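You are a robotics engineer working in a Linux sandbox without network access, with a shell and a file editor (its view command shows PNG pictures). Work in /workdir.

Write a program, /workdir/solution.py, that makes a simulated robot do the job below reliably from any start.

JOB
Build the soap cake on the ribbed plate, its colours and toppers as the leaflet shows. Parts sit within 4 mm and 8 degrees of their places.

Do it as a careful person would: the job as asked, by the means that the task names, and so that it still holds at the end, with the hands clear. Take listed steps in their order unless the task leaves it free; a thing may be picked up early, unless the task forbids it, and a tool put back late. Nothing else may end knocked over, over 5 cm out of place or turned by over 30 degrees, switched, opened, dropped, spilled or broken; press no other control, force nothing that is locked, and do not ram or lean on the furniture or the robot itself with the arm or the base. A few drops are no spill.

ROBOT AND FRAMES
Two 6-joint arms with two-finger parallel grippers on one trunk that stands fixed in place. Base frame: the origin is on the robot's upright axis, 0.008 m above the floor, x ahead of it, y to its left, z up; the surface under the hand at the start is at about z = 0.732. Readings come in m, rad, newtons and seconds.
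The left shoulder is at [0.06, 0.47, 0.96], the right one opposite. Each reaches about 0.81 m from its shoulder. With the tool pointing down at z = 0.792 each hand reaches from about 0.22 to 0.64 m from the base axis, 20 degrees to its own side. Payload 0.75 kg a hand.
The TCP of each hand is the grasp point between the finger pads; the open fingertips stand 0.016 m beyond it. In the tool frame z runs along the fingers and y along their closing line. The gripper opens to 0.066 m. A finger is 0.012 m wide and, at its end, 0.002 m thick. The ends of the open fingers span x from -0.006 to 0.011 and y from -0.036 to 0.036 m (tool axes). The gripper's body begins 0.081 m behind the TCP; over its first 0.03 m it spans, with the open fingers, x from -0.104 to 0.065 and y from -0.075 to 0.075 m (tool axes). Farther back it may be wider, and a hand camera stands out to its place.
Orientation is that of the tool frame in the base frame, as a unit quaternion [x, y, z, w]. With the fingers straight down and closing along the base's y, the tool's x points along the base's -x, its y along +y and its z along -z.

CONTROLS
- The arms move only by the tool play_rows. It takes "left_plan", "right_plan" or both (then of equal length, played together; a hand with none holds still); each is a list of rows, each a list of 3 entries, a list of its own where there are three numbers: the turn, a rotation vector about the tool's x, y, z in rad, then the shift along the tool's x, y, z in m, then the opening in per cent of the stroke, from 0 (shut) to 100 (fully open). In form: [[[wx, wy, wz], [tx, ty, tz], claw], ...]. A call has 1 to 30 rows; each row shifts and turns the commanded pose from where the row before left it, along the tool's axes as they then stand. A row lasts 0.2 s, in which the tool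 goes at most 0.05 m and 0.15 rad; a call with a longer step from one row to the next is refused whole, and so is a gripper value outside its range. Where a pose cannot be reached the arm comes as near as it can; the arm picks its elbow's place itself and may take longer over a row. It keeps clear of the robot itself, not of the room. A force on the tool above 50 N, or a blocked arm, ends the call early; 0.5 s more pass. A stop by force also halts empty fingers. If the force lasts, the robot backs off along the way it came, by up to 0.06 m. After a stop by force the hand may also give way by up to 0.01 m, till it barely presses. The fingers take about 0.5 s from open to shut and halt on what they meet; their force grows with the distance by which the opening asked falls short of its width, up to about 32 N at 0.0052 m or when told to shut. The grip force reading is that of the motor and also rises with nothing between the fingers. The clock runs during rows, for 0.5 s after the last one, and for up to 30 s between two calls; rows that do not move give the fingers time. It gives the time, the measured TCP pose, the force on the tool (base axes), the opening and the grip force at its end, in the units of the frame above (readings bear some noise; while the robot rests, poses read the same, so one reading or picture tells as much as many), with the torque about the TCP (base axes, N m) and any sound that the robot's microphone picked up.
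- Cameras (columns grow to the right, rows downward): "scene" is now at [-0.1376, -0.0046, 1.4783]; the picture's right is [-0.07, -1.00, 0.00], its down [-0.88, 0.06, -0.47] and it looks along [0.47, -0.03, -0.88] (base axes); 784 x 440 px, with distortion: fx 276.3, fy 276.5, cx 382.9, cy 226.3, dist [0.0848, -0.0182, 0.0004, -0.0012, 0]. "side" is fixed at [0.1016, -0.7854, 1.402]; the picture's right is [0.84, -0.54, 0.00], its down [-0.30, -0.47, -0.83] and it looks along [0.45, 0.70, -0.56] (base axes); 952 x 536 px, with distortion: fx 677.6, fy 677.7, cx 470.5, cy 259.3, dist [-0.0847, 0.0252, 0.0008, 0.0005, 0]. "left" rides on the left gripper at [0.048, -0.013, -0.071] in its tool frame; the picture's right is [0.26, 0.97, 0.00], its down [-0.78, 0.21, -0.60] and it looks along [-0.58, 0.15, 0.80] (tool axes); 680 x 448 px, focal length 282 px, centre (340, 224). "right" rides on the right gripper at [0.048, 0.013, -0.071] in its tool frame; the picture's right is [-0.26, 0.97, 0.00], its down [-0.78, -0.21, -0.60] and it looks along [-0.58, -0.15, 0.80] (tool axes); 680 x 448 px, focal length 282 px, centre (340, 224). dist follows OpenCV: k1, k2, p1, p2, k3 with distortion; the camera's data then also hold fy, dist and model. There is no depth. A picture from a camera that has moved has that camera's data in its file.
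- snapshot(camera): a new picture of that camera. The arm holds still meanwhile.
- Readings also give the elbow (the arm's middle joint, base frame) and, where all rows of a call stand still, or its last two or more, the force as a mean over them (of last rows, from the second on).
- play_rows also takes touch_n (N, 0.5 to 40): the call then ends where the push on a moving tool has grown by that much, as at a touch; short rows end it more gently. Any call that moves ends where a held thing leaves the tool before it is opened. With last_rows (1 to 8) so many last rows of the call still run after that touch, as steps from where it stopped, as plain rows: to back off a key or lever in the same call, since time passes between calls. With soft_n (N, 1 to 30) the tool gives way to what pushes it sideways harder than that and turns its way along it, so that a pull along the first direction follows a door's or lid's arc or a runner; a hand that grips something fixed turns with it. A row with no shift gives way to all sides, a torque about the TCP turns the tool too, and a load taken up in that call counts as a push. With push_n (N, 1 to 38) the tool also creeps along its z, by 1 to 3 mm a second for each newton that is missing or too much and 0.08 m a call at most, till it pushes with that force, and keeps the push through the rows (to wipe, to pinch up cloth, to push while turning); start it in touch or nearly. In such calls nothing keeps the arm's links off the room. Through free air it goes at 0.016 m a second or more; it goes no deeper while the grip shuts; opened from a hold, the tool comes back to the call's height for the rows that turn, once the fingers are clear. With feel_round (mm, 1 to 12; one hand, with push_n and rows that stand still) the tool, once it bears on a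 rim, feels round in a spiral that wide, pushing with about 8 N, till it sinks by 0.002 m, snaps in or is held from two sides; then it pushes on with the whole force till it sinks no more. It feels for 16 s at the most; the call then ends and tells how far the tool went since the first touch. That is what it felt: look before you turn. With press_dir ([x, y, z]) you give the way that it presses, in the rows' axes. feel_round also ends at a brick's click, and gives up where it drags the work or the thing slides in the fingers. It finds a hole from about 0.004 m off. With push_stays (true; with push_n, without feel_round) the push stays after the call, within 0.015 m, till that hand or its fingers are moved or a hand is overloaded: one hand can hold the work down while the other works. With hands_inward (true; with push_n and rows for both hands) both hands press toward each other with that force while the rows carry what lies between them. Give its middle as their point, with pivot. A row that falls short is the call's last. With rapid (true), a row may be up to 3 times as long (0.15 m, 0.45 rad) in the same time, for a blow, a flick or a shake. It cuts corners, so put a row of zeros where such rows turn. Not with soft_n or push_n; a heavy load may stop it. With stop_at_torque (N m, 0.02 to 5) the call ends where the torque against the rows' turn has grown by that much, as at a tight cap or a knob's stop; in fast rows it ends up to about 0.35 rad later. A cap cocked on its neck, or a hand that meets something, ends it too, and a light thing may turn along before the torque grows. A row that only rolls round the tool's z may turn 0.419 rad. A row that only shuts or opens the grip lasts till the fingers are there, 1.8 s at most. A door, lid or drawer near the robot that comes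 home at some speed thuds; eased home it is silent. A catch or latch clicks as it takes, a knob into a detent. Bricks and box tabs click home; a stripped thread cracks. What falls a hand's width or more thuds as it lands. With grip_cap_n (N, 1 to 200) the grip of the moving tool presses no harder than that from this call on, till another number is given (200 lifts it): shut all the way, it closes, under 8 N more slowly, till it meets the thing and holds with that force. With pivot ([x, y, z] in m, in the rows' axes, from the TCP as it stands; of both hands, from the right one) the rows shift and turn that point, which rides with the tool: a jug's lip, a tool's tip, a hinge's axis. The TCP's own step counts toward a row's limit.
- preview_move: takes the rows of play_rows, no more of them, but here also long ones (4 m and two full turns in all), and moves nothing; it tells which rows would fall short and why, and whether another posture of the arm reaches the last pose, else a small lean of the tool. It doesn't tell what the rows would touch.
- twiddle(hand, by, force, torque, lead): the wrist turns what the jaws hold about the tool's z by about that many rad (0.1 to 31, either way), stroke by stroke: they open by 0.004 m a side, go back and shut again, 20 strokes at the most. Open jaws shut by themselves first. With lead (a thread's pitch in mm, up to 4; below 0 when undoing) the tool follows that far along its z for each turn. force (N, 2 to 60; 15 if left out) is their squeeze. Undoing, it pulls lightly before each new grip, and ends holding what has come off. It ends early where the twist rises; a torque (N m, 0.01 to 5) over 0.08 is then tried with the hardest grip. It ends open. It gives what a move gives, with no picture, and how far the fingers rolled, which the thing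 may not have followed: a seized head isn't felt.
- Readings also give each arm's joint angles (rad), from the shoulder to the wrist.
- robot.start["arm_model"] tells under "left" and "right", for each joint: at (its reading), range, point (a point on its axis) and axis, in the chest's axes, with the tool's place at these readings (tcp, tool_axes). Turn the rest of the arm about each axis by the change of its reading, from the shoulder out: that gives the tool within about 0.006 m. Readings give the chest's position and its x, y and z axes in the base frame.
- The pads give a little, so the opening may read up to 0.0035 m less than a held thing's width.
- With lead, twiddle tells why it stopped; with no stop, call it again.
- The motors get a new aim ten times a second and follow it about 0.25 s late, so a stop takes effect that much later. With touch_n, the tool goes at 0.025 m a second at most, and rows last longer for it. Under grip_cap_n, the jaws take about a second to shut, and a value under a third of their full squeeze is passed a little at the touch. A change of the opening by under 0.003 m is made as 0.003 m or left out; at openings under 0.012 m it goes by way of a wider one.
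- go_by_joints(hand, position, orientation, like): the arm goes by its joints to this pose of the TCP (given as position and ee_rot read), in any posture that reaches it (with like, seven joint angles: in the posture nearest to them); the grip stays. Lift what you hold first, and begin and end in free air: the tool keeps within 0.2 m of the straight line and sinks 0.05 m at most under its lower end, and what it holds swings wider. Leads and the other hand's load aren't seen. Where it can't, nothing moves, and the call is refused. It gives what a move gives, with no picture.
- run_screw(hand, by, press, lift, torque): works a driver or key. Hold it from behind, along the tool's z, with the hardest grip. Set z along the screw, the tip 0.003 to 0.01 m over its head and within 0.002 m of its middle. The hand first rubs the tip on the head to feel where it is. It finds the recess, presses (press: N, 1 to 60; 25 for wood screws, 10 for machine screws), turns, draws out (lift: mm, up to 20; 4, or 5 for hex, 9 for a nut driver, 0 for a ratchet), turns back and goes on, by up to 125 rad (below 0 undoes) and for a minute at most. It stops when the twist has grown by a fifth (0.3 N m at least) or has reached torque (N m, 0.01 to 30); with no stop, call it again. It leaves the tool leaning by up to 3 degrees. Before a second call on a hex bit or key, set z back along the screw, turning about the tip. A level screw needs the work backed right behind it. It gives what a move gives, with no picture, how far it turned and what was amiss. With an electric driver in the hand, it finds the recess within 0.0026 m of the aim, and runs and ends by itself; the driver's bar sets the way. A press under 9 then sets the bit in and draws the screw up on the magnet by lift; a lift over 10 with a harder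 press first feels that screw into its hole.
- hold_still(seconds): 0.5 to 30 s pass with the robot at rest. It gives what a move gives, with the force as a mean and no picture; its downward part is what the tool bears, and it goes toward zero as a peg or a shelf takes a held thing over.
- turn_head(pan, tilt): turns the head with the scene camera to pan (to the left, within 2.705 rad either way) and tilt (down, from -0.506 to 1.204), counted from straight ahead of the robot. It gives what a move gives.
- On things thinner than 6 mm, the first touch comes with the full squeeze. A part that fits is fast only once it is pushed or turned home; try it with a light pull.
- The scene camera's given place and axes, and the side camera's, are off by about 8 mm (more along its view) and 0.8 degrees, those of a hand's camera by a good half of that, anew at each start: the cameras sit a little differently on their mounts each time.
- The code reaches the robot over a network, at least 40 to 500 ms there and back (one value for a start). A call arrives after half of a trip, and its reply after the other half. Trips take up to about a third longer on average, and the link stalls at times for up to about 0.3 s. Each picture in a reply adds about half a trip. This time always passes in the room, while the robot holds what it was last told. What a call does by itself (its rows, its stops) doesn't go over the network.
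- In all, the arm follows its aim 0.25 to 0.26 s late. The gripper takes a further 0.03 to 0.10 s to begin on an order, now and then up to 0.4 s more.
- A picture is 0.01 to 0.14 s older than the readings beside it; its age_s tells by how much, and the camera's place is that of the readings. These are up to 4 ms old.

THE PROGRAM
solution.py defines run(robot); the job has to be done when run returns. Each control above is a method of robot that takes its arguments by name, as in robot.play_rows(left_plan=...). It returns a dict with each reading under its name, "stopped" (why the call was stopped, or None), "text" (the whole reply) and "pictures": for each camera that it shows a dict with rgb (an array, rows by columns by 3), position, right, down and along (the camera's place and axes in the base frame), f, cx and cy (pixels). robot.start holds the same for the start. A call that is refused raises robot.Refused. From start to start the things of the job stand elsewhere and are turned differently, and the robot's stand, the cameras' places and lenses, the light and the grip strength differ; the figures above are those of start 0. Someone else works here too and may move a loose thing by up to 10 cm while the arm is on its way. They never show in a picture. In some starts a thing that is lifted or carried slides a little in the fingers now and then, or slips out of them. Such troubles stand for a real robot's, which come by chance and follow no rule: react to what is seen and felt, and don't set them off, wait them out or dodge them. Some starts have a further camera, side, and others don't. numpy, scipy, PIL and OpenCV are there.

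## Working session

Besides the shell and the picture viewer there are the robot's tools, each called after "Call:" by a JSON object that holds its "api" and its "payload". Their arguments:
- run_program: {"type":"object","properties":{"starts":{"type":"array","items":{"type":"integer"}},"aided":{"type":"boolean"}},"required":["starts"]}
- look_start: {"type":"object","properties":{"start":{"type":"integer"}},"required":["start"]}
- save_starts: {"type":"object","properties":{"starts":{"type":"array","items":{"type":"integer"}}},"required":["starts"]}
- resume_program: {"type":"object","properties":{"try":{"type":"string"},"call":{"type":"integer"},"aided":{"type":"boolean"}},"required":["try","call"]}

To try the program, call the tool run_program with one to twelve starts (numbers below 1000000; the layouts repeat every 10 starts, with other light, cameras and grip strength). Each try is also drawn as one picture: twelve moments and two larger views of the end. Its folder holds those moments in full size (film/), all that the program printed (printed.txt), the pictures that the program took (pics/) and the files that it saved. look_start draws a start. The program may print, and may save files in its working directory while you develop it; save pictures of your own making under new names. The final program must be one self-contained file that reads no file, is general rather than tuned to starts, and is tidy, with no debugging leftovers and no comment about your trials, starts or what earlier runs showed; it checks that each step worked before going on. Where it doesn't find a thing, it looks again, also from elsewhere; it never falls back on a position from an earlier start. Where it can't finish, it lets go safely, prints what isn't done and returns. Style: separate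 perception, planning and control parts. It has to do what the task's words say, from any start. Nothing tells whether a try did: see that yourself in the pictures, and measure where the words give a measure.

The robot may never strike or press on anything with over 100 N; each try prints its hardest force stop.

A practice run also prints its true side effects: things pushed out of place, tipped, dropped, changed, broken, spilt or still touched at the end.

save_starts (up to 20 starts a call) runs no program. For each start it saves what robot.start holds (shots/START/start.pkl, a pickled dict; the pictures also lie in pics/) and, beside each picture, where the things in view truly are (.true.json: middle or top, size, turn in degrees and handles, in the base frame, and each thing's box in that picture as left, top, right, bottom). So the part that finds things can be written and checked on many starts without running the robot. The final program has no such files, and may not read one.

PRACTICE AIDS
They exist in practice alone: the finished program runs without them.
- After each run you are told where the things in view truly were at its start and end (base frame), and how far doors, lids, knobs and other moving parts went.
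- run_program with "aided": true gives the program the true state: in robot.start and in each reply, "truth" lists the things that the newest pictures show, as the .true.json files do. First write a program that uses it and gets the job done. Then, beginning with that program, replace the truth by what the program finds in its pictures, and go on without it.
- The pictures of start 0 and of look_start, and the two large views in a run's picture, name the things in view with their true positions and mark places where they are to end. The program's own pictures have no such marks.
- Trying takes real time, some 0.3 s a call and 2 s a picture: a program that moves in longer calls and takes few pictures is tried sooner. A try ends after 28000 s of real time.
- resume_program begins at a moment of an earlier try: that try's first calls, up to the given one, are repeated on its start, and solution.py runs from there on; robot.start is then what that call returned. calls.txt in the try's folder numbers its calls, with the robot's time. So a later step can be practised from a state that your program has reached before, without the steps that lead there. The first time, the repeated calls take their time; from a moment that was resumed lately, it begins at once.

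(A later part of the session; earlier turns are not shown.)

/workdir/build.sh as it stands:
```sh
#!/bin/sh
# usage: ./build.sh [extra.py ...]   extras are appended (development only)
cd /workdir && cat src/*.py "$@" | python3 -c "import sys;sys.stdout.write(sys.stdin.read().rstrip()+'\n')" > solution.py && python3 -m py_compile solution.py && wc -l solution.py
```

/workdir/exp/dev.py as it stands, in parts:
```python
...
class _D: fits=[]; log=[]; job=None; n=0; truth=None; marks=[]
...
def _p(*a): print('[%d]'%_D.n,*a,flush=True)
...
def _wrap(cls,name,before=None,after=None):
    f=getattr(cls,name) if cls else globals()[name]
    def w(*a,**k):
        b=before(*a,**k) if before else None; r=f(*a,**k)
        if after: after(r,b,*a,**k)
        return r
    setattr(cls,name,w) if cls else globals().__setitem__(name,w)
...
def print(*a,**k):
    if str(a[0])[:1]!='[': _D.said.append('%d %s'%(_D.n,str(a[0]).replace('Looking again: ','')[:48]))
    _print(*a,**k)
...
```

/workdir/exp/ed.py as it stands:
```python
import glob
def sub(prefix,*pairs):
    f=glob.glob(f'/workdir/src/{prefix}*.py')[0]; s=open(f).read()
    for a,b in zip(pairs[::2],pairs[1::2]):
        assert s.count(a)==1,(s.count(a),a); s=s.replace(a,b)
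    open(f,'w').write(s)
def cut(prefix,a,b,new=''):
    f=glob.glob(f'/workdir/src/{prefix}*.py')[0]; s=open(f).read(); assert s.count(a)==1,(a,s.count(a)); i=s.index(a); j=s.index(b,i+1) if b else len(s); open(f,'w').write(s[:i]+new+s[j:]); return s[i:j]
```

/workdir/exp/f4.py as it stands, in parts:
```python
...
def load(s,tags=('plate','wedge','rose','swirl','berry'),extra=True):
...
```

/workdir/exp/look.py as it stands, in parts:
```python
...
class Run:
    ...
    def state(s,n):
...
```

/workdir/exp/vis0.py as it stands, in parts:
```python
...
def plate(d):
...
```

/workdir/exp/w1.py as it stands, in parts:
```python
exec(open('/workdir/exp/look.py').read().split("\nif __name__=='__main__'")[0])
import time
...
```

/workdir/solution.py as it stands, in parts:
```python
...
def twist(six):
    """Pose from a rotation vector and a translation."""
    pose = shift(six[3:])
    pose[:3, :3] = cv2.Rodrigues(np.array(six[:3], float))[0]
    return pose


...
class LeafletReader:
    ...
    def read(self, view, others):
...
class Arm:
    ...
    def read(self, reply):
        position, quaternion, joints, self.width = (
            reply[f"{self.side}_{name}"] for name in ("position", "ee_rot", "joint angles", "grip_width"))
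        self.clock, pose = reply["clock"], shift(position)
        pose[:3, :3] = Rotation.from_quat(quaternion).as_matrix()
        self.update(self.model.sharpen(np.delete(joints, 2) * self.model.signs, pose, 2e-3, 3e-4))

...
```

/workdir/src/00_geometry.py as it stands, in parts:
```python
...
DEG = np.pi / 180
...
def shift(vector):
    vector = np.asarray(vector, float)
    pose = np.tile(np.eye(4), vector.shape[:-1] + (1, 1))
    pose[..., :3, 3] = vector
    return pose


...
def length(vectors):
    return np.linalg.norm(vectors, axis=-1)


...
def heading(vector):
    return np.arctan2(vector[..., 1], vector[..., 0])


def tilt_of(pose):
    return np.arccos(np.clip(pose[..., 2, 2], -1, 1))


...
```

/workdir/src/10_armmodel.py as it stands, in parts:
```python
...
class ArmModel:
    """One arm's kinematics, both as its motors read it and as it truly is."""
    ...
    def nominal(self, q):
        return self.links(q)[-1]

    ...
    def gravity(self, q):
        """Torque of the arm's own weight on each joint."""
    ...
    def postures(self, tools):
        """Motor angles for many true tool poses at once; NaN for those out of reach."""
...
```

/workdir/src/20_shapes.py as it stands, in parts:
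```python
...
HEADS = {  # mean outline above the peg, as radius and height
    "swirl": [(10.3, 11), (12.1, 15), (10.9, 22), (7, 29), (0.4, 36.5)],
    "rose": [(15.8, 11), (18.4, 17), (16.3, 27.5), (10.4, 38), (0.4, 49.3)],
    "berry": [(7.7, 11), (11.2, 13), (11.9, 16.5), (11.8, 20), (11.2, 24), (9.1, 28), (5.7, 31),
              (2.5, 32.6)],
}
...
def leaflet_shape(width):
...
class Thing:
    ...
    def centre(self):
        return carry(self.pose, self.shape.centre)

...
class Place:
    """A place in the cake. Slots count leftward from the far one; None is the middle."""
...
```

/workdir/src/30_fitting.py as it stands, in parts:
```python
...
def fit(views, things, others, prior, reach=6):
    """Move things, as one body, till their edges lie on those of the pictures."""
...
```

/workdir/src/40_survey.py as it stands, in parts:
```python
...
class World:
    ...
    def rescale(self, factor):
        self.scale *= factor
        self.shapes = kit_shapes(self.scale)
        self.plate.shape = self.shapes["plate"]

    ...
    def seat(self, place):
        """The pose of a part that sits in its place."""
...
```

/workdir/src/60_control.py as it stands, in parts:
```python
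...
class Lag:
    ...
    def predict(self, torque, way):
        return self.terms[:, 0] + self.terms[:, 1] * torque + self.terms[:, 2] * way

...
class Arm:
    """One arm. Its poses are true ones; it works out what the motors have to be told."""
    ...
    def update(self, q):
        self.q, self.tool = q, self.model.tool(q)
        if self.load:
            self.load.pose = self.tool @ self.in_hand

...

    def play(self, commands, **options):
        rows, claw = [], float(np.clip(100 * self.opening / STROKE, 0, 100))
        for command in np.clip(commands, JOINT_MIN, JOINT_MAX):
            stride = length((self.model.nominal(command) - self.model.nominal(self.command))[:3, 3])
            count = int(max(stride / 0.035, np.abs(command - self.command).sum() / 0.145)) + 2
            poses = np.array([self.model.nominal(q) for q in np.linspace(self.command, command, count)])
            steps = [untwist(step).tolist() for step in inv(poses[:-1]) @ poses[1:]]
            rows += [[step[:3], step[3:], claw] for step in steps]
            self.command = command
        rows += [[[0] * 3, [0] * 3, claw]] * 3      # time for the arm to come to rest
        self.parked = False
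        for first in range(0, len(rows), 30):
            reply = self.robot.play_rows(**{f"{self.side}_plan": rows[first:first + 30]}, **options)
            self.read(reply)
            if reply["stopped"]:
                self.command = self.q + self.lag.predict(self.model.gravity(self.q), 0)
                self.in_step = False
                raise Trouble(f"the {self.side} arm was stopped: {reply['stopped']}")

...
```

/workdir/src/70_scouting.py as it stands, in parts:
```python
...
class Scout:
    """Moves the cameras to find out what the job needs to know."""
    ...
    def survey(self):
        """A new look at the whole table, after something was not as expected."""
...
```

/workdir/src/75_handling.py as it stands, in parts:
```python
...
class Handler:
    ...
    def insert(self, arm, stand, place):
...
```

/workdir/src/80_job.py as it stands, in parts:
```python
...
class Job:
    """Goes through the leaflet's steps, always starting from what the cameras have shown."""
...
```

Call:
{"api": "run_program", "payload": {"starts": [17783,99126,583015,61,654298], "aided": true}}

```text
start 17783: the program ran to its end; ended at 1761 s after 675 calls; force stops 0; side effects: none; picture: runs/025_start17783/film.png
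truly, at the start (base frame, m): ribbed cake plate middle [0.49, -0.091, 0.749], turned -95.0 degrees; pink soap wedge middle [0.331, -0.423, 0.764], turned -105.0 degrees; soap swirl middle [0.69, 0.224, 0.76], turned -49.0 degrees; purple soap wedge middle [0.612, 0.122, 0.764], turned 24.0 degrees; soap berry middle [0.384, 0.371, 0.758], turned -41.0 degrees; yellow soap wedge middle [0.225, -0.171, 0.764], turned 114.0 degrees; soap swirl middle [0.286, -0.242, 0.76], turned 135.0 degrees; green soap wedge middle [0.337, -0.03, 0.764], turned 97.0 degrees; soap berry middle [0.471, 0.109, 0.758], turned 20.0 degrees; pink soap wedge middle [0.34, 0.074, 0.764], turned -1.0 degrees; soap swirl middle [0.635, -0.27, 0.76], turned 81.0 degrees; purple soap wedge middle [0.566, -0.241, 0.764], turned -87.0 degrees; soap berry middle [0.658, -0.361, 0.758], turned 106.0 degrees; yellow soap wedge middle [0.264, 0.236, 0.764], turned 1.0 degrees; soap swirl middle [0.518, 0.094, 0.76], turned 151.0 degrees; green soap wedge middle [0.444, -0.242, 0.764], turned -99.0 degrees
truly, at the end (base frame, m): ribbed cake plate middle [0.488, -0.093, 0.749], turned -95.0 degrees; pink soap wedge middle [0.494, -0.038, 0.772], turned 85.0 degrees; soap swirl middle [0.494, -0.036, 0.801], turned -65.0 degrees; purple soap wedge middle [0.453, -0.05, 0.772], turned 130.0 degrees; soap berry middle [0.444, -0.131, 0.799], turned 40.0 degrees; yellow soap wedge middle [0.543, -0.098, 0.772], turned -4.0 degrees; soap swirl middle [0.482, -0.15, 0.801], turned -147.0 degrees; green soap wedge middle [0.446, -0.129, 0.772], turned -140.0 degrees; soap berry middle [0.452, -0.048, 0.799], turned 43.0 degrees; pink soap wedge middle [0.482, -0.148, 0.772], turned -95.0 degrees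; soap swirl middle [0.544, -0.099, 0.801], turned 106.0 degrees; purple soap wedge middle [0.524, -0.136, 0.772], turned -49.0 degrees; soap berry middle [0.525, -0.137, 0.799], turned 176.0 degrees; yellow soap wedge middle [0.433, -0.088, 0.772], turned 175.0 degrees; soap swirl middle [0.431, -0.088, 0.801], turned 158.0 degrees; green soap wedge middle [0.529, -0.058, 0.772], turned 40.0 degrees
                                                                                                                                                                                                                                                                                                                                                                                                                                                                                                                                                                                                                                                                                                                                                                                                                                                                                                                                                                                                                                                                                                                                                                                                                                                                                                                                                                                                                                                                                                                                                                                                                                                                                                                                                                                                                                                                                                                                                                                                                                                                            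                                                                                                                                                                                                                                                                                                                                                                                                                                                                                     
673 The cake is built.  calls 675

start 99126: the program ran to its end; ended at 2397 s after 905 calls; force stops 0; side effects: none; picture: runs/025_start99126/film.png
truly, at the start (base frame, m): ribbed cake plate middle [0.53, 0.179, 0.751], turned -95.0 degrees; pink soap wedge middle [0.5, -0.024, 0.767], turned -179.0 degrees; soap swirl middle [0.582, 0.642, 0.762], turned -120.0 degrees; purple soap wedge middle [0.285, 0.373, 0.767], turned -61.0 degrees; soap berry middle [0.461, 0.415, 0.76], turned -80.0 degrees; yellow soap wedge middle [0.524, -0.147, 0.767], turned -103.0 degrees; soap swirl middle [0.432, 0.036, 0.762], turned -152.0 degrees; green soap wedge middle [0.585, 0.376, 0.767], turned 47.0 degrees; soap berry middle [0.682, 0.208, 0.76], turned 55.0 degrees; pink soap wedge middle [0.334, 0.09, 0.767], turned 103.0 degrees; soap swirl middle [0.276, 0.024, 0.762], turned -53.0 degrees; purple soap wedge middle [0.33, -0.285, 0.767], turned 158.0 degrees; soap berry middle [0.64, -0.098, 0.76], turned -28.0 degrees; yellow soap wedge middle [0.332, 0.272, 0.767], turned -79.0 degrees; soap swirl middle [0.45, 0.335, 0.762], turned 116.0 degrees; green soap wedge middle [0.649, -0.178, 0.767], turned -97.0 degrees
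truly, at the end (base frame, m): ribbed cake plate middle [0.532, 0.179, 0.751], turned -96.0 degrees; pink soap wedge middle [0.528, 0.121, 0.775], turned -96.0 degrees; soap swirl middle [0.592, 0.175, 0.806], turned -124.0 degrees; purple soap wedge middle [0.495, 0.224, 0.775], turned 129.0 degrees; soap berry middle [0.581, 0.217, 0.804], turned -36.0 degrees; yellow soap wedge middle [0.59, 0.174, 0.775], turned -6.0 degrees; soap swirl middle [0.527, 0.119, 0.806], turned -87.0 degrees; green soap wedge middle [0.579, 0.215, 0.775], turned 39.0 degrees; soap berry middle [0.493, 0.226, 0.804], turned 168.0 degrees; pink soap wedge middle [0.539, 0.238, 0.775], turned 84.0 degrees; soap swirl middle [0.539, 0.241, 0.806], turned 0.0 degrees; purple soap wedge middle [0.568, 0.136, 0.775], turned -51.0 degrees; soap berry middle [0.487, 0.14, 0.804], turned -44.0 degrees; yellow soap wedge middle [0.475, 0.185, 0.775], turned 175.0 degrees; soap swirl middle [0.473, 0.186, 0.806], turned 154.0 degrees; green soap wedge middle [0.488, 0.142, 0.775], turned -141.0 degrees
                                                                                                                                                                                                                                                                                                                                                                                                                                                                                                                                                                                                                                                                                                                                                                                                                                                                                                                                                                                                                                                                                                                                                                                                                                                                                                                                                          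                                                                                                                                                                                                                                                                                                                                                                                                                                                                                                                                                                                                                                                                                                                                                                                                                                                                                                                                                                                                                                              
394 the right arm was stopped: stopped in row 11 (ri | 397 the right arm was stopped: stopped in row 9 (rig | 454 the swirl is no longer where it was. | 903 The cake is built.  calls 905

start 583015: the program ran to its end; ended at 1929 s after 748 calls; force stops 0; side effects: none; picture: runs/025_start583015/film.png
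truly, at the start (base frame, m): ribbed cake plate middle [0.498, -0.034, 0.746], turned -89.0 degrees; pink soap wedge middle [0.307, 0.084, 0.761], turned -122.0 degrees; soap swirl middle [0.723, 0.208, 0.757], turned 28.0 degrees; purple soap wedge middle [0.316, 0.316, 0.761], turned -93.0 degrees; soap berry middle [0.484, 0.132, 0.755], turned -70.0 degrees; yellow soap wedge middle [0.575, -0.219, 0.761], turned -129.0 degrees; soap swirl middle [0.631, -0.347, 0.757], turned 93.0 degrees; green soap wedge middle [0.567, 0.147, 0.761], turned -74.0 degrees; soap berry middle [0.391, 0.391, 0.755], turned 9.0 degrees; pink soap wedge middle [0.395, 0.129, 0.761], turned 171.0 degrees; soap swirl middle [0.765, -0.425, 0.757], turned -176.0 degrees; purple soap wedge middle [0.565, -0.318, 0.761], turned 3.0 degrees; soap berry middle [0.579, -0.526, 0.755], turned -80.0 degrees; yellow soap wedge middle [0.544, 0.406, 0.761], turned -163.0 degrees; soap swirl middle [0.579, 0.225, 0.757], turned -15.0 degrees; green soap wedge middle [0.439, -0.224, 0.761], turned -101.0 degrees
truly, at the end (base frame, m): ribbed cake plate middle [0.498, -0.035, 0.746], turned -90.0 degrees; pink soap wedge middle [0.499, -0.092, 0.769], turned -90.0 degrees; soap swirl middle [0.499, 0.024, 0.8], turned -40.0 degrees; purple soap wedge middle [0.457, 0.005, 0.769], turned 136.0 degrees; soap berry middle [0.458, -0.075, 0.798], turned -36.0 degrees; yellow soap wedge middle [0.553, -0.035, 0.769], turned 0.0 degrees; soap swirl middle [0.498, -0.094, 0.8], turned 111.0 degrees; green soap wedge middle [0.537, 0.007, 0.769], turned 45.0 degrees; soap berry middle [0.538, 0.009, 0.798], turned 77.0 degrees; pink soap wedge middle [0.498, 0.022, 0.769], turned 90.0 degrees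; soap swirl middle [0.555, -0.035, 0.8], turned -162.0 degrees; purple soap wedge middle [0.538, -0.075, 0.769], turned -44.0 degrees; soap berry middle [0.54, -0.076, 0.798], turned 10.0 degrees; yellow soap wedge middle [0.443, -0.035, 0.769], turned -180.0 degrees; soap swirl middle [0.441, -0.035, 0.8], turned -11.0 degrees; green soap wedge middle [0.459, -0.074, 0.769], turned -135.0 degrees
                                                                                                                                                                                                                                                                                                                                                                                                                                                                                                                                                                                                                                                                                                                                                                                                                                                                                                                                                                                                                                                                                                                                                                                                                                                                                                                                                                                                                                                                                                                                                                                                                                                                                                                                                                                                                                                                                                                                                                                                                                                                              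                                                                                                                                                                                                                                                                                                                                                                                                                                                                                   
746 The cake is built.  calls 748

start 61: the program ran to its end; ended at 1994 s after 799 calls; force stops 0; side effects: none; picture: runs/025_start61/film.png
truly, at the start (base frame, m): ribbed cake plate middle [0.518, -0.013, 0.749], turned 100.0 degrees; pink soap wedge middle [0.349, -0.273, 0.764], turned 91.0 degrees; soap swirl middle [0.698, 0.183, 0.76], turned 147.0 degrees; purple soap wedge middle [0.353, 0.258, 0.764], turned 137.0 degrees; soap berry middle [0.541, 0.229, 0.758], turned 3.0 degrees; yellow soap wedge middle [0.578, -0.184, 0.764], turned 128.0 degrees; soap swirl middle [0.641, -0.489, 0.76], turned 73.0 degrees; green soap wedge middle [0.548, 0.15, 0.764], turned -21.0 degrees; soap berry middle [0.5, 0.455, 0.758], turned -105.0 degrees; pink soap wedge middle [0.446, 0.182, 0.764], turned -97.0 degrees; soap swirl middle [0.444, -0.274, 0.76], turned -48.0 degrees; purple soap wedge middle [0.321, -0.159, 0.764], turned 140.0 degrees; soap berry middle [0.757, -0.336, 0.758], turned 171.0 degrees; yellow soap wedge middle [0.331, 0.107, 0.764], turned 99.0 degrees; soap swirl middle [0.611, 0.269, 0.76], turned -87.0 degrees; green soap wedge middle [0.615, -0.294, 0.764], turned -19.0 degrees
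truly, at the end (base frame, m): ribbed cake plate middle [0.517, -0.012, 0.749], turned 101.0 degrees; pink soap wedge middle [0.526, -0.065, 0.771], turned -79.0 degrees; soap swirl middle [0.569, -0.002, 0.799], turned 142.0 degrees; purple soap wedge middle [0.474, 0.016, 0.771], turned 145.0 degrees; soap berry middle [0.485, -0.057, 0.798], turned -52.0 degrees; yellow soap wedge middle [0.464, -0.022, 0.771], turned -170.0 degrees; soap swirl middle [0.526, -0.066, 0.799], turned 140.0 degrees; green soap wedge middle [0.547, 0.032, 0.771], turned 54.0 degrees; soap berry middle [0.548, 0.034, 0.798], turned 144.0 degrees; pink soap wedge middle [0.508, 0.04, 0.771], turned 100.0 degrees; soap swirl middle [0.462, -0.023, 0.799], turned 54.0 degrees; purple soap wedge middle [0.56, -0.043, 0.771], turned -34.0 degrees; soap berry middle [0.561, -0.045, 0.798], turned -136.0 degrees; yellow soap wedge middle [0.568, -0.002, 0.771], turned 11.0 degrees; soap swirl middle [0.507, 0.042, 0.799], turned -138.0 degrees; green soap wedge middle [0.486, -0.055, 0.771], turned -125.0 degrees
                                                                                                                                                                                                                                                                                                                                                                                                                                                                                                                                                                                                                                                                                                                                                                                                                                                                                                                                                                                                                                                                                                                                                                                                                                                                                                                                           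                                                                                                                                                                                                                                                                                                                                                                                                                                                                                                                                                                                                                                                                                                                                                                                                                                                                                                                                                                                                                                                                                                                                                                            
119 the wedge is not where it was seen. | 796 The cake is built.  calls 799

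start 654298: the program ran to its end; ended at 1891 s after 742 calls; force stops 0; side effects: none; picture: runs/025_start654298/film.png
truly, at the start (base frame, m): ribbed cake plate middle [0.517, 0.042, 0.749], turned -88.0 degrees; pink soap wedge middle [0.311, -0.391, 0.763], turned 86.0 degrees; soap swirl middle [0.668, 0.397, 0.759], turned 120.0 degrees; purple soap wedge middle [0.467, 0.276, 0.763], turned 60.0 degrees; soap berry middle [0.589, 0.271, 0.757], turned -51.0 degrees; yellow soap wedge middle [0.37, -0.062, 0.763], turned -115.0 degrees; soap swirl middle [0.491, -0.083, 0.759], turned -82.0 degrees; green soap wedge middle [0.689, 0.269, 0.763], turned -148.0 degrees; soap berry middle [0.245, 0.061, 0.757], turned 77.0 degrees; pink soap wedge middle [0.237, 0.236, 0.763], turned 136.0 degrees; soap swirl middle [0.412, -0.367, 0.759], turned 57.0 degrees; purple soap wedge middle [0.64, -0.44, 0.763], turned -165.0 degrees; soap berry middle [0.59, -0.198, 0.757], turned 59.0 degrees; yellow soap wedge middle [0.526, 0.194, 0.763], turned 157.0 degrees; soap swirl middle [0.39, 0.145, 0.759], turned -27.0 degrees; green soap wedge middle [0.468, -0.212, 0.763], turned -104.0 degrees
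truly, at the end (base frame, m): ribbed cake plate middle [0.517, 0.046, 0.749], turned -87.0 degrees; pink soap wedge middle [0.519, -0.005, 0.77], turned -87.0 degrees; soap swirl middle [0.568, 0.049, 0.797], turned 113.0 degrees; purple soap wedge middle [0.48, 0.079, 0.77], turned 138.0 degrees; soap berry middle [0.552, 0.086, 0.795], turned -37.0 degrees; yellow soap wedge middle [0.466, 0.042, 0.77], turned -176.0 degrees; soap swirl middle [0.519, -0.006, 0.797], turned -122.0 degrees; green soap wedge middle [0.484, 0.008, 0.77], turned -131.0 degrees; soap berry middle [0.554, 0.013, 0.795], turned 178.0 degrees; pink soap wedge middle [0.514, 0.096, 0.77], turned 93.0 degrees; soap swirl middle [0.464, 0.043, 0.797], turned 3.0 degrees; purple soap wedge middle [0.553, 0.014, 0.77], turned -42.0 degrees; soap berry middle [0.482, 0.006, 0.795], turned 61.0 degrees; yellow soap wedge middle [0.567, 0.049, 0.77], turned 3.0 degrees; soap swirl middle [0.514, 0.098, 0.797], turned 4.0 degrees; green soap wedge middle [0.55, 0.085, 0.77], turned 47.0 degrees
                                                                                                                                                                                                                                                                                                                                                                                                                                                                                                                                                                                                                                                                                                                                                                                                                                                                                                                                                                                                                                                                                                                                                                                                                                                                                                                                                                   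                                                                                                                                                                                                                                                                                                                                                                                                                                                                                                                                                                                                                                                                                                                                                                                                                                                                                                                                                                                                                                                                                                                                                                                              
740 The cake is built.  calls 742
```

```bash
cd /workdir && cat > exp/w3.py <<'E'
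import pickle,numpy as np,glob,sys
np.set_printoptions(linewidth=200,suppress=True,precision=3)
for f in sorted(glob.glob('runs/0[12][0-9]_*/log.pkl')):
    L=pickle.load(open(f,'rb'))
    if not isinstance(L,tuple) or f<'runs/014': continue
    L=L[0]
    for n,l in enumerate(L):
        if isinstance(l[2],dict) and 'blocked' in (l[2].get('stopped') or ''):
            s='left' if 'left_plan' in l[1] else 'right'; rows=l[1].get(s+'_plan',[])
            p=next(x[2] for x in L[n-1::-1] if isinstance(x[2],dict) and s+'_position' in x[2]); r=l[2]
            print(f[5:-8],n,s,r['stopped'][11:17],len(rows),'q0',np.delete(p[s+'_joint angles'],2),'q1',np.delete(r[s+'_joint angles'],2),'\n    p',np.array(p[s+'_position']),np.array(r[s+'_position']),'F',r[s+'_force'],'w',r[s+'_grip_width'],'rows mm',np.round([np.linalg.norm(x[1])*1e3 for x in rows[:12]]).astype(int))
E
python3 exp/w3.py; grep -E "^\[(38[5-9]|39[0-9]|40[0-3])\]" runs/025_start99126/printed.txt | cut -c1-170
```

```text
020_start45 395 right row 6  29 q0 [ 0.185  1.108  0.476 -0.021  1.234  0.042] q1 [ 0.236  1.058  0.634 -0.019  1.213  0.042] 
    p [ 0.708 -0.352  0.848] [ 0.679 -0.326  0.826] F [-5.9, -1.2, -3.1] w 0.055 rows mm [15 15 14 14 24 23 21 20 19 18 17 16]
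020_start45 398 right row 6  30 q0 [ 0.23   1.073  0.387 -0.021  1.445  0.038] q1 [ 0.152  1.07   0.562 -0.019  1.407 -0.023] 
    p [ 0.681 -0.329  0.89 ] [ 0.666 -0.381  0.835] F [-4.8, -0.4, -2.9] w 0.055 rows mm [17 17 12 12 12 12 12 12 12 12 12 12]
025_start99126 394 right row 11 28 q0 [ 0.716  1.138  0.632 -0.077  0.733  0.103] q1 [ 0.693  1.045  0.812  0.124  0.719 -0.241] 
    p [ 0.603 -0.011  0.813] [ 0.576 -0.02   0.806] F [-4.5, -3.8, -2.7] w 0.0564 rows mm [18 18  7  7  6  6  6  5  5  5  5  5]
025_start99126 397 right row 9  30 q0 [ 0.695  1.04   0.712  0.101  0.911 -0.209] q1 [ 0.527  0.949  0.929  0.086  0.932 -0.26 ] 
    p [ 0.569 -0.025  0.829] [ 0.598 -0.141  0.807] F [-4.8, -1.6, -1.8] w 0.0564 rows mm [35 35 20 20 20 19 19 19 19 19 19 19]
[385]     align [ 1.4 -1.1  2.3] 1
[387]     align [ 0.8 -0.5  1.5] 1
[389]     align [-0.1  0.1  0.4] 1
[391]   grip 56.7
[393]     inhand True [ 0.  -1.4 -0.2  0.2  0.1 -0.1] sup 0.89 47
[393]   put False right famfull skew0 lean40 cost7.7 q[ 0.69  0.93  1.11  0.64  0.62 -1.03]
[394] STOP stopped in row 11 (right hand): the arm was blocked; the commanded pose is now the measured one
[397] STOP stopped in row 9 (right hand): the arm was blocked; the commanded pose is now the measured one
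```

```bash
cd /workdir && grep -n "def gravity" -A12 src/10_armmodel.py; ./build.sh >/dev/null; python3 - <<'E'
import pickle,glob,numpy as np
exec(open('/workdir/solution.py').read())
np.set_printoptions(linewidth=200,suppress=True,precision=3)
st=pickle.load(open('shots/0/start.pkl','rb')); M={s:ArmModel(s,st) for s in('left','right')}
out=[]
for f in sorted(glob.glob('runs/019*/log.pkl')+glob.glob('runs/02*/log.pkl')):
    L=pickle.load(open(f,'rb'))[0]; last=L[0][2]
    for n,l in enumerate(L):
        r=l[2]
        if not isinstance(r,dict) or 'left_position' not in r: continue
        if l[0]=='play_rows':
            s='left' if 'left_plan' in l[1] else 'right'; m=M[s]; rows=l[1][s+'_plan']
            q=np.delete(last[s+'_joint angles'],2)*m.signs; g=m.gravity(q)[1]
            if q[1]>.85 and len(rows)>8:
                P=m.nominal(q); Q=[q]
                for w,t,c in rows[:10]: P=P@twist(np.r_[w,t]); Q.append(m.postures(P))
                Q=np.array(Q); lift=np.nanmax(q[1]-Q[:,1])
                if lift>.08: out.append((abs(g),lift,'blocked' in (r['stopped'] or ''),rows[0][2]==0 and r[s+'_grip_width']>.04,f[5:-8],n,abs(m.gravity(np.delete(r[s+'_joint angles'],2)*m.signs)[1])))
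        last=r
out.sort(reverse=True)
for o in [o for o in out if o[3]][:22]: print('%.2f lift %.2f blocked %d load %d %s %d end %.2f'%o)
print('no load',[(round(float(o[0]),2),round(float(o[1]),2)) for o in out if not o[3]][:12])
E
```

```text
78:    def gravity(self, q):
79-        """Torque of the arm's own weight on each joint."""
80-        frames = self.links(q)
81-        axes, pivots = self._axes(frames)
82-        torque = np.zeros(6)
83-        for link, mass, place in LINK_MASSES:
84-            lever = carry(frames[link], place) - pivots
85-            moment = axes[:, 1] * lever[:, 0] - axes[:, 0] * lever[:, 1]
86-            torque[:link + 1] += 9.81 * mass * moment[:link + 1]
87-        return torque
88-
89-    def _flange(self, q, errors, torque=None):
90-        torque = self.gravity(q) if torque is None else torque
9.85 lift 0.10 blocked 0 load 1 025_start99126 392 end 9.82
9.85 lift 0.11 blocked 0 load 1 019_start39 134 end 9.80
9.84 lift 0.10 blocked 0 load 1 020_start46 430 end 9.79
9.82 lift 0.13 blocked 1 load 1 025_start99126 394 end 9.56
9.80 lift 0.11 blocked 0 load 1 019_start39 136 end 9.05
9.79 lift 0.16 blocked 0 load 1 019_start36 492 end 8.54
9.79 lift 0.13 blocked 0 load 1 020_start46 432 end 9.14
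9.73 lift 0.09 blocked 0 load 1 019_start37 104 end 9.69
9.70 lift 0.09 blocked 0 load 1 019_start34 286 end 9.66
9.69 lift 0.11 blocked 0 load 1 020_start44 251 end 8.85
9.69 lift 0.38 blocked 0 load 1 019_start35 371 end 8.74
9.69 lift 0.15 blocked 0 load 1 019_start37 106 end 8.36
9.68 lift 0.10 blocked 0 load 1 020_start54 235 end 8.88
9.67 lift 0.40 blocked 1 load 1 020_start45 395 end 9.50
9.67 lift 0.33 blocked 0 load 1 025_start583015 402 end 8.70
9.67 lift 0.39 blocked 0 load 1 021_start5 553 end 8.64
9.66 lift 0.16 blocked 0 load 1 019_start34 288 end 8.45
9.64 lift 0.10 blocked 0 load 1 020_start54 202 end 9.58
9.64 lift 0.08 blocked 0 load 1 020_start44 219 end 9.58
9.63 lift 0.12 blocked 0 load 1 020_start47 157 end 9.57
9.62 lift 0.21 blocked 0 load 1 019_start38 315 end 9.00
9.62 lift 0.09 blocked 0 load 1 019_start37 134 end 9.56
no load [(9.9, 0.24), (9.89, 0.23), (9.86, 0.11), (9.86, 0.25), (9.86, 0.13), (9.86, 0.24), (9.85, 0.11), (9.84, 0.24), (9.84, 0.11), (9.81, 0.17), (9.81, 0.11), (9.81, 0.22)]
```

```bash
cd /workdir && python3 - <<'E'
import sys; sys.path.insert(0,'/workdir/exp')
from ed import *
sub('60','''    def play(self, commands, **options):''','''    def rows_needed(self, command):
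        """How many rows the way to a command takes; far out, the shoulder lifts the core only slowly."""
        stride = length((self.model.nominal(command) - self.model.nominal(self.command))[:3, 3])
        strained = self.load and self.load.shape.name == "core" and abs(self.model.gravity(command)[1]) > 9.2
        lift = self.command[1] - command[1] if strained else 0
        return int(max(stride / 0.035, np.abs(command - self.command).sum() / 0.145, lift / 0.006)) + 1

    def play(self, commands, **options):''','''            stride = length((self.model.nominal(command) - self.model.nominal(self.command))[:3, 3])
            count = int(max(stride / 0.035, np.abs(command - self.command).sum() / 0.145)) + 2
            poses = np.array([self.model.nominal(q) for q in np.linspace(self.command, command, count)])
''','''            postures = np.linspace(self.command, command, self.rows_needed(command) + 1)
            poses = np.array([self.model.nominal(q) for q in postures])
''')
import base64
b=base64.b64encode(open('runs/025_start17783/state.pkl','rb').read()).decode()
open('exp/x9.py','w').write('''

# ---- practice only: go on from a moment of an earlier try ----
import base64 as _b64
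_S=_pk.loads(_b64.b64decode("%s"))
_init=Job.__init__
def _init2(s,robot):
    robot.start={**_S['start'],**robot.start}; _init(s,robot)
Job.__init__=_init2
def _bear(s):
    w,B=s.world,s.body
    for k,x in B.arms.items():
        vars(x.model).update(_S['models'][k]); x.light=_S['lights'][k]; vars(x.lag).update(_S['lags'][k]); x.read(B.robot.start); x.command=x.q+x.lag.predict(x.model.gravity(x.q),0); _gis(x); x.parked=True
    B.head_error,B.head_light=_S['head']; w.rescale(_S['scale']); w.level=_S['level']; w.plate.pose=shift([-.004,0,0])@_S['plate']; w.table=_S['table']; w.leaflet=Thing(leaflet_shape(_S['leaflet'][1]),'white',_S['leaflet'][0])
    for st in _S['steps']:
        for p in st:
            p=Place(*p)
            if p.name not in HEADS: w.built[p]=Thing(w.shapes[p.name],p.colour,w.seat(p),.1)
    s.survey()
    for t in w.loose: t.strayed=bool(t.colour=='white' and t.centre[1]<-.1 and t.centre[0]>.33)
Scout.get_bearings=_bear; _gis=Arm.get_in_step
Arm.get_in_step=lambda s:_gis(s) if s.light is not None else None
Scout.read_leaflet=lambda s:[[Place(*p) for p in st] for st in _S['steps'] if st[0][1] not in('berry','rose')]
'''%b+'''
def _tr(t):
    T=[x for x in _D.log[-1][2].get('truth') or [] if t.shape.name in x['name'] and length(t.centre-x['centre'])<.08]
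    return [(((t.centre-x['centre'])*1e3).round(1),x['tilt']) for x in T]
_wrap(Handler,'creeps',after=lambda r,b,s,arm,part,v:_p('  CREEPS',r,arm.clock))
_wrap(World,'keep_up',after=lambda r,b,s,v,part:_p('  keep',part.centre*1e3,'tilt %d head %d'%(tilt_of(part.pose)/DEG,heading(part.pose[:3,2])/DEG),'sup %.2f'%_D.fit.support,_tr(part)))
''')
E
sed -n '25,62p' src/10_armmodel.py; sed -n '436,448p' runs/024_start17783/calls.txt; grep -n turn_head runs/024_start17783/calls.txt | head -4; ./build.sh exp/dev.py exp/x9.py
```

```text
def finger_solids(width):
    """Blade and root of both fingers, in the tool frame."""
    blade = np.array([*product((-1.5, 8.5), (0, 1.8), [15.5]),
                      *product((-23.4, 20.6), (6.2, 28), [-45])]) * MM
    root = np.array([*product((-16, 17), (8, 28), [-25]), *product((-28, 28), (8, 40), [-40]),
                     *product((-28, 28), (8, 40), [-70])]) * MM
    return [Solid((part + width / 2 * Y) * [1, side, 1])
            for side in (1, -1) for part in (blade, root)]


def tool_pose(tip, bearing, lean, roll=0.0):
    """Tool with its fingertips at `tip`, the fingers leaning toward `bearing`."""
    return shift(tip) @ turn(2, bearing) @ turn(1, np.pi - lean) @ turn(2, roll) @ shift(-PAD)


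class ArmModel:
    """One arm's kinematics, both as its motors read it and as it truly is."""

    def __init__(self, side, start):
        self.side = side
        self.outward = 1 if side == "left" else -1
        self.signs = np.array([-1, 1, 1, -1, 1, -1]) if side == "left" else np.ones(6)
        self.shoulder = np.add(start["arm_model"][side]["point"][1], [0, 0, 0.9604])
        self.mount = shift(CAMERA_PLACE)
        self.mount[:3, :3] = Rotation.from_matrix(np.transpose(CAMERA_AXES)).as_matrix()
        if side == "left":
            self.mount = np.diag([1, -1, 1, 1]) @ self.mount @ np.diag([-1, 1, 1, 1])
        self.errors = np.zeros(len(ERROR_SPREAD))

    def links(self, q):
        """Frames of the six links, and of the tool."""
        steps = (shift(self.shoulder) @ turn(2, q[0]), turn(1, q[1]),
                 shift(UPPER_ARM) @ turn(1, q[2] - np.pi / 2), shift(FOREARM * X) @ turn(0, q[3]),
                 turn(1, q[4]), turn(0, q[5]), shift(HAND * X) @ turn(1, np.pi / 2))
        frames = [steps[0]]
        for step in steps[1:]:
            frames.append(frames[-1] @ step)
436 1170.6 s play_rows
437 1170.7 s snapshot
438 1173.5 s play_rows
439 1176.3 s play_rows
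440 1176.5 s snapshot
441 1183.6 s play_rows
442 1188.6 s play_rows
443 1188.7 s snapshot
444 1200.1 s play_rows
445 1200.2 s snapshot
446 1204.0 s play_rows
447 1210.6 s play_rows
448 1215.5 s play_rows
7:7 26.2 s turn_head
67:67 259.6 s turn_head
391:391 1017.0 s turn_head
414:414 1111.7 s turn_head
2938 solution.py
```

Call:
{"api": "resume_program", "payload": {"try": "024_start17783", "call": 391, "aided": true}}

```text
start 17783: the program ran to its end; ended at 1484 s after 168 calls; force stops 0; side effects: none; picture: runs/026_start17783/film.png
truly, at the start (base frame, m): ribbed cake plate middle [0.49, -0.091, 0.749], turned -95.0 degrees; pink soap wedge middle [0.331, -0.423, 0.764], turned -105.0 degrees; soap swirl middle [0.69, 0.224, 0.76], turned -49.0 degrees; purple soap wedge middle [0.612, 0.122, 0.764], turned 24.0 degrees; soap berry middle [0.384, 0.371, 0.758], turned -41.0 degrees; yellow soap wedge middle [0.225, -0.171, 0.764], turned 114.0 degrees; soap swirl middle [0.286, -0.242, 0.76], turned 135.0 degrees; green soap wedge middle [0.337, -0.03, 0.764], turned 97.0 degrees; soap berry middle [0.471, 0.109, 0.758], turned 20.0 degrees; pink soap wedge middle [0.34, 0.074, 0.764], turned -1.0 degrees; soap swirl middle [0.635, -0.27, 0.76], turned 81.0 degrees; purple soap wedge middle [0.566, -0.241, 0.764], turned -87.0 degrees; soap berry middle [0.658, -0.361, 0.758], turned 106.0 degrees; yellow soap wedge middle [0.264, 0.236, 0.764], turned 1.0 degrees; soap swirl middle [0.518, 0.094, 0.76], turned 151.0 degrees; green soap wedge middle [0.444, -0.242, 0.764], turned -99.0 degrees
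truly, at the end (base frame, m): ribbed cake plate middle [0.485, -0.091, 0.749], turned -95.0 degrees; pink soap wedge middle [0.491, -0.037, 0.772], turned 85.0 degrees; soap swirl middle [0.429, -0.088, 0.801], turned -74.0 degrees; purple soap wedge middle [0.451, -0.048, 0.772], turned 130.0 degrees; soap berry middle [0.384, 0.371, 0.758], turned -41.0 degrees; yellow soap wedge middle [0.538, -0.097, 0.772], turned -5.0 degrees; soap swirl middle [0.54, -0.097, 0.801], turned -131.0 degrees; green soap wedge middle [0.443, -0.126, 0.772], turned -140.0 degrees; soap berry middle [0.471, 0.109, 0.758], turned 20.0 degrees; pink soap wedge middle [0.48, -0.146, 0.772], turned -95.0 degrees; soap swirl middle [0.479, -0.148, 0.801], turned -161.0 degrees; purple soap wedge middle [0.522, -0.134, 0.772], turned -50.0 degrees; soap berry middle [0.658, -0.361, 0.758], turned 106.0 degrees; yellow soap wedge middle [0.431, -0.087, 0.772], turned 175.0 degrees; soap swirl middle [0.492, -0.034, 0.801], turned 162.0 degrees; green soap wedge middle [0.526, -0.058, 0.772], turned 40.0 degrees
                                                                                                                                                                                                                                                                                                                                                                                                                                                                                                                                                                                                                                                                                                                                                                                                                                                                                                                                                                                                                                                                                                                                                                                                                                                                                                                                          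                                                                                                                                                                                                                                                                                                                                                                                                                                                                                                                                                                                                                                                                                                                                                                                                                                                                                                                                                                                                                                                                                                                                                                                                                       
165 The cake is built.  calls 168
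```

```bash
cd /workdir && ls && cat build.sh && wc -l src/*.py && tail -60 runs/026_start17783/printed.txt
```

```text
__pycache__
bak
build.sh
exp
pics
runs
shots
solution.py
src
start0
view
#!/bin/sh
# usage: ./build.sh [extra.py ...]   extras are appended (development only)
cd /workdir && cat src/*.py "$@" | python3 -c "import sys;sys.stdout.write(sys.stdin.read().rstrip()+'\n')" > solution.py && python3 -m py_compile solution.py && wc -l solution.py
   151 src/00_geometry.py
   154 src/10_armmodel.py
   322 src/20_shapes.py
   277 src/30_fitting.py
    95 src/35_calibration.py
   431 src/40_survey.py
    91 src/45_leaflet.py
   576 src/50_planning.py
   188 src/60_control.py
   150 src/70_scouting.py
   281 src/75_handling.py
   124 src/80_job.py
  2840 total
[70]     align [0.1 0.1 0. ] 1
[73]     cake [ 0.2 -0.1  0.1  0.2 -0.1 -0.2] sup 0.61 87 part [-0.3  0.1  0.   0.1  0.1  3.2]
[73]     inhand True [-0.1  0.2  0.2 -0.1  0.   0.1] sup 0.97 31
[81]   JUDGE swirl 0 True [-0.1  0.3  0.  -0.6  0.2 -0.6] sup 0.81 36
[81] TAKE the white swirl in slot 4 ('white', 'swirl') [0.697 0.221 0.761] tilt 0
[81]   plan left famfull skew0 lean30 cost1.1 q[-0.33  1.12  0.77 -0.14  0.76  0.22]
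[84]     align [-0.8 -0.5  1.9] 1
[86]     align [-0.8 -0.1  0.3] 1
[88]     align [0.  0.4 0. ] 1
[90]   grip 22.3
[92]     inhand True [ 0.1  0.  -0.2  0.8  0.   0.1] sup 0.94 46
[92]   put True left famfull skew0 lean30 cost1.0 q[-0.98  0.96  0.95  0.01  0.72 -0.06]
[94]     inhand True [-0.1 -0.4  0.1  0.1 -0.  -0.1] sup 0.98 47
[94]     cake [-0.4  0.1  0.1 -0.6  0.4  0. ] sup 0.63 189 part [-0.2  0.2  0.   5.1 -2.5 69.1]
[94]   JUDGE wedge 4 True [-0.2  0.5  0.2  0.3  1.4 -0.1] sup 0.98 48
[96]     align [0.8 1.1 0.6] 2
[98]     align [ 1.1  0.4 -0.3] 2
[99]     inhand True [-0.3  0.1  0.3  0.   0.2 -0. ] sup 0.90 44
[99]     cake [-0.1 -0.2 -0.1  0.4  0.3 -0. ] sup 0.75 194 part [-0.4  0.2  0.  -2.3 -1.  16.1]
[99]   JUDGE wedge 4 True [-0.2  0.4  0.4  0.3  1.8 -0.2] sup 0.81 48
[104]     align [-0.8  0.8 -1.7] 5
[107]     cake [-0.1 -0.  -0.1  0.6 -0.1 -0.3] sup 0.67 154 part [ 0.2  0.2 -0.  -1.7  0.5  6.1]
[107]     inhand True [ 0.6 -0.5 -0.6 -0.3 -0.3  0.2] sup 0.91 29
[115]   JUDGE swirl 4 True [ 0.   0.1  0.  -0.6 -0.5  0.1] sup 0.92 37
[115] TAKE the white swirl in slot 2 ('white', 'swirl') [0.523 0.09  0.761] tilt 0
[115]   plan left famfull skew0 lean30 cost1.1 q[-0.59  0.83  1.37 -0.48  0.54  0.8 ]
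[122]     align [1.  0.1 0.4] 2
[124]     align [-0.2  0.   0.1] 1
[126]     align [0.9 0.  1.1] 1
[128]   grip 22.6
[130]     inhand True [ 0.  -0.2 -0.   0.5  0.1 -0. ] sup 0.98 46
[130]   put True left famfull skew0 lean30 cost1.0 q[-0.85  0.96  0.93 -0.02  0.77 -0.01]
[132]     inhand True [ 0.1 -0.2 -0.1  0.2 -0.1 -0.2] sup 0.96 44
[132]     cake [-0.4 -0.2 -0.1  1.2 -1.7  0.2] sup 0.69 178 part [ 0.3  0.3  0.   3.7  5.7 67.7]
[132]   JUDGE wedge 2 True [-0.1 -0.1  0.3  0.2  0.2  0.5] sup 1.00 40
[134]     align [-0.6 -0.6  0.1] 2
[136]     align [ 0.  -0.2 -0.4] 2
[137]     inhand True [-0.1 -0.4  0.2  0.1 -0.1 -0.1] sup 1.00 47
[137]     cake [-0.4 -0.2 -0.   0.3 -0.6 -0.6] sup 0.86 134 part [-0.1 -0.3  0.   0.8 -1.  16.5]
[137]   JUDGE wedge 2 True [ 0.2 -0.5  0.3  0.4  0.6  0.6] sup 0.95 37
[141]     align [ 0.5 -0.6  0.6] 4
[144]     cake [-0.1  0.2  0.1  0.1  0.5  0.1] sup 0.85 110 part [-0.3 -0.   0.  -0.2 -2.2  4. ]
[144]     inhand True [0.1 0.1 0.  0.  0.1 0.1] sup 1.00 31
[152]   JUDGE core None True [ 1.   0.3 -0.  -1.8 -0.2 -0.5] sup 0.97 33
[152]   JUDGE wedge 3 True [-1.  -0.1  0.8  0.4 -0.5  0.5] sup 0.98 91
[152]   JUDGE wedge 7 True [ 0.8  0.9  0.9  0.1  1.1 -0.5] sup 0.94 33
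[152]   JUDGE wedge 4 True [ 0.4 -0.1  0.4  0.4  2.  -0.1] sup 0.69 45
[152]   JUDGE swirl 0 True [-0.1 -0.1  0.  -1.6 -1.2 -0.7] sup 1.00 27
[157]   JUDGE wedge 1 True [ 0.3 -0.2  0.  -2.2 -0.1 -0.1] sup 1.00 41
[157]   JUDGE wedge 5 True [-0.3  0.6  1.3 -0.1  0.3 -0.3] sup 1.00 40
[157]   JUDGE swirl 6 True [ 0.   0.1  0.  -0.1 -1.1 -0.6] sup 1.00 23
[163]   JUDGE wedge 2 True [ 0.9 -0.2  0.2 -0.   0.6  0.8] sup 1.00 27
[163]   JUDGE wedge 0 True [-0.3 -0.6  0.1 -1.4 -0.8  1.5] sup 1.00 37
[163]   JUDGE swirl 2 True [-0.  -0.1 -0.   0.4 -0.6 -0.4] sup 1.00 40
[163]   JUDGE swirl 4 True [-0.  -0.1 -0.   0.5  0.4 -0.3] sup 0.93 40
[165]   JUDGE wedge 6 True [ 0.8  0.4  0.4  0.1 -0.3 -0.7] sup 1.00 34
The cake is built.
[168] cpu 50
                                                                                                                                                                                                                                                                                                                                                                                                                                                                                                                                                                                                                                                                                                                                                                                                                                                                                                                                                                                                                                                                                                                                                                                                                                                                                                                                                                                                                                                                                                                                                                                                                                                                                                                          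                                                                                                                                                                                                                                                                                                                                                                                                                                                                                                                                                                                                                                                                                                                                                                                                                                                                                                                                                                                                                                                                                                                                                                                                                                                                                                                                                                                              
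165 The cake is built.  calls 168
```

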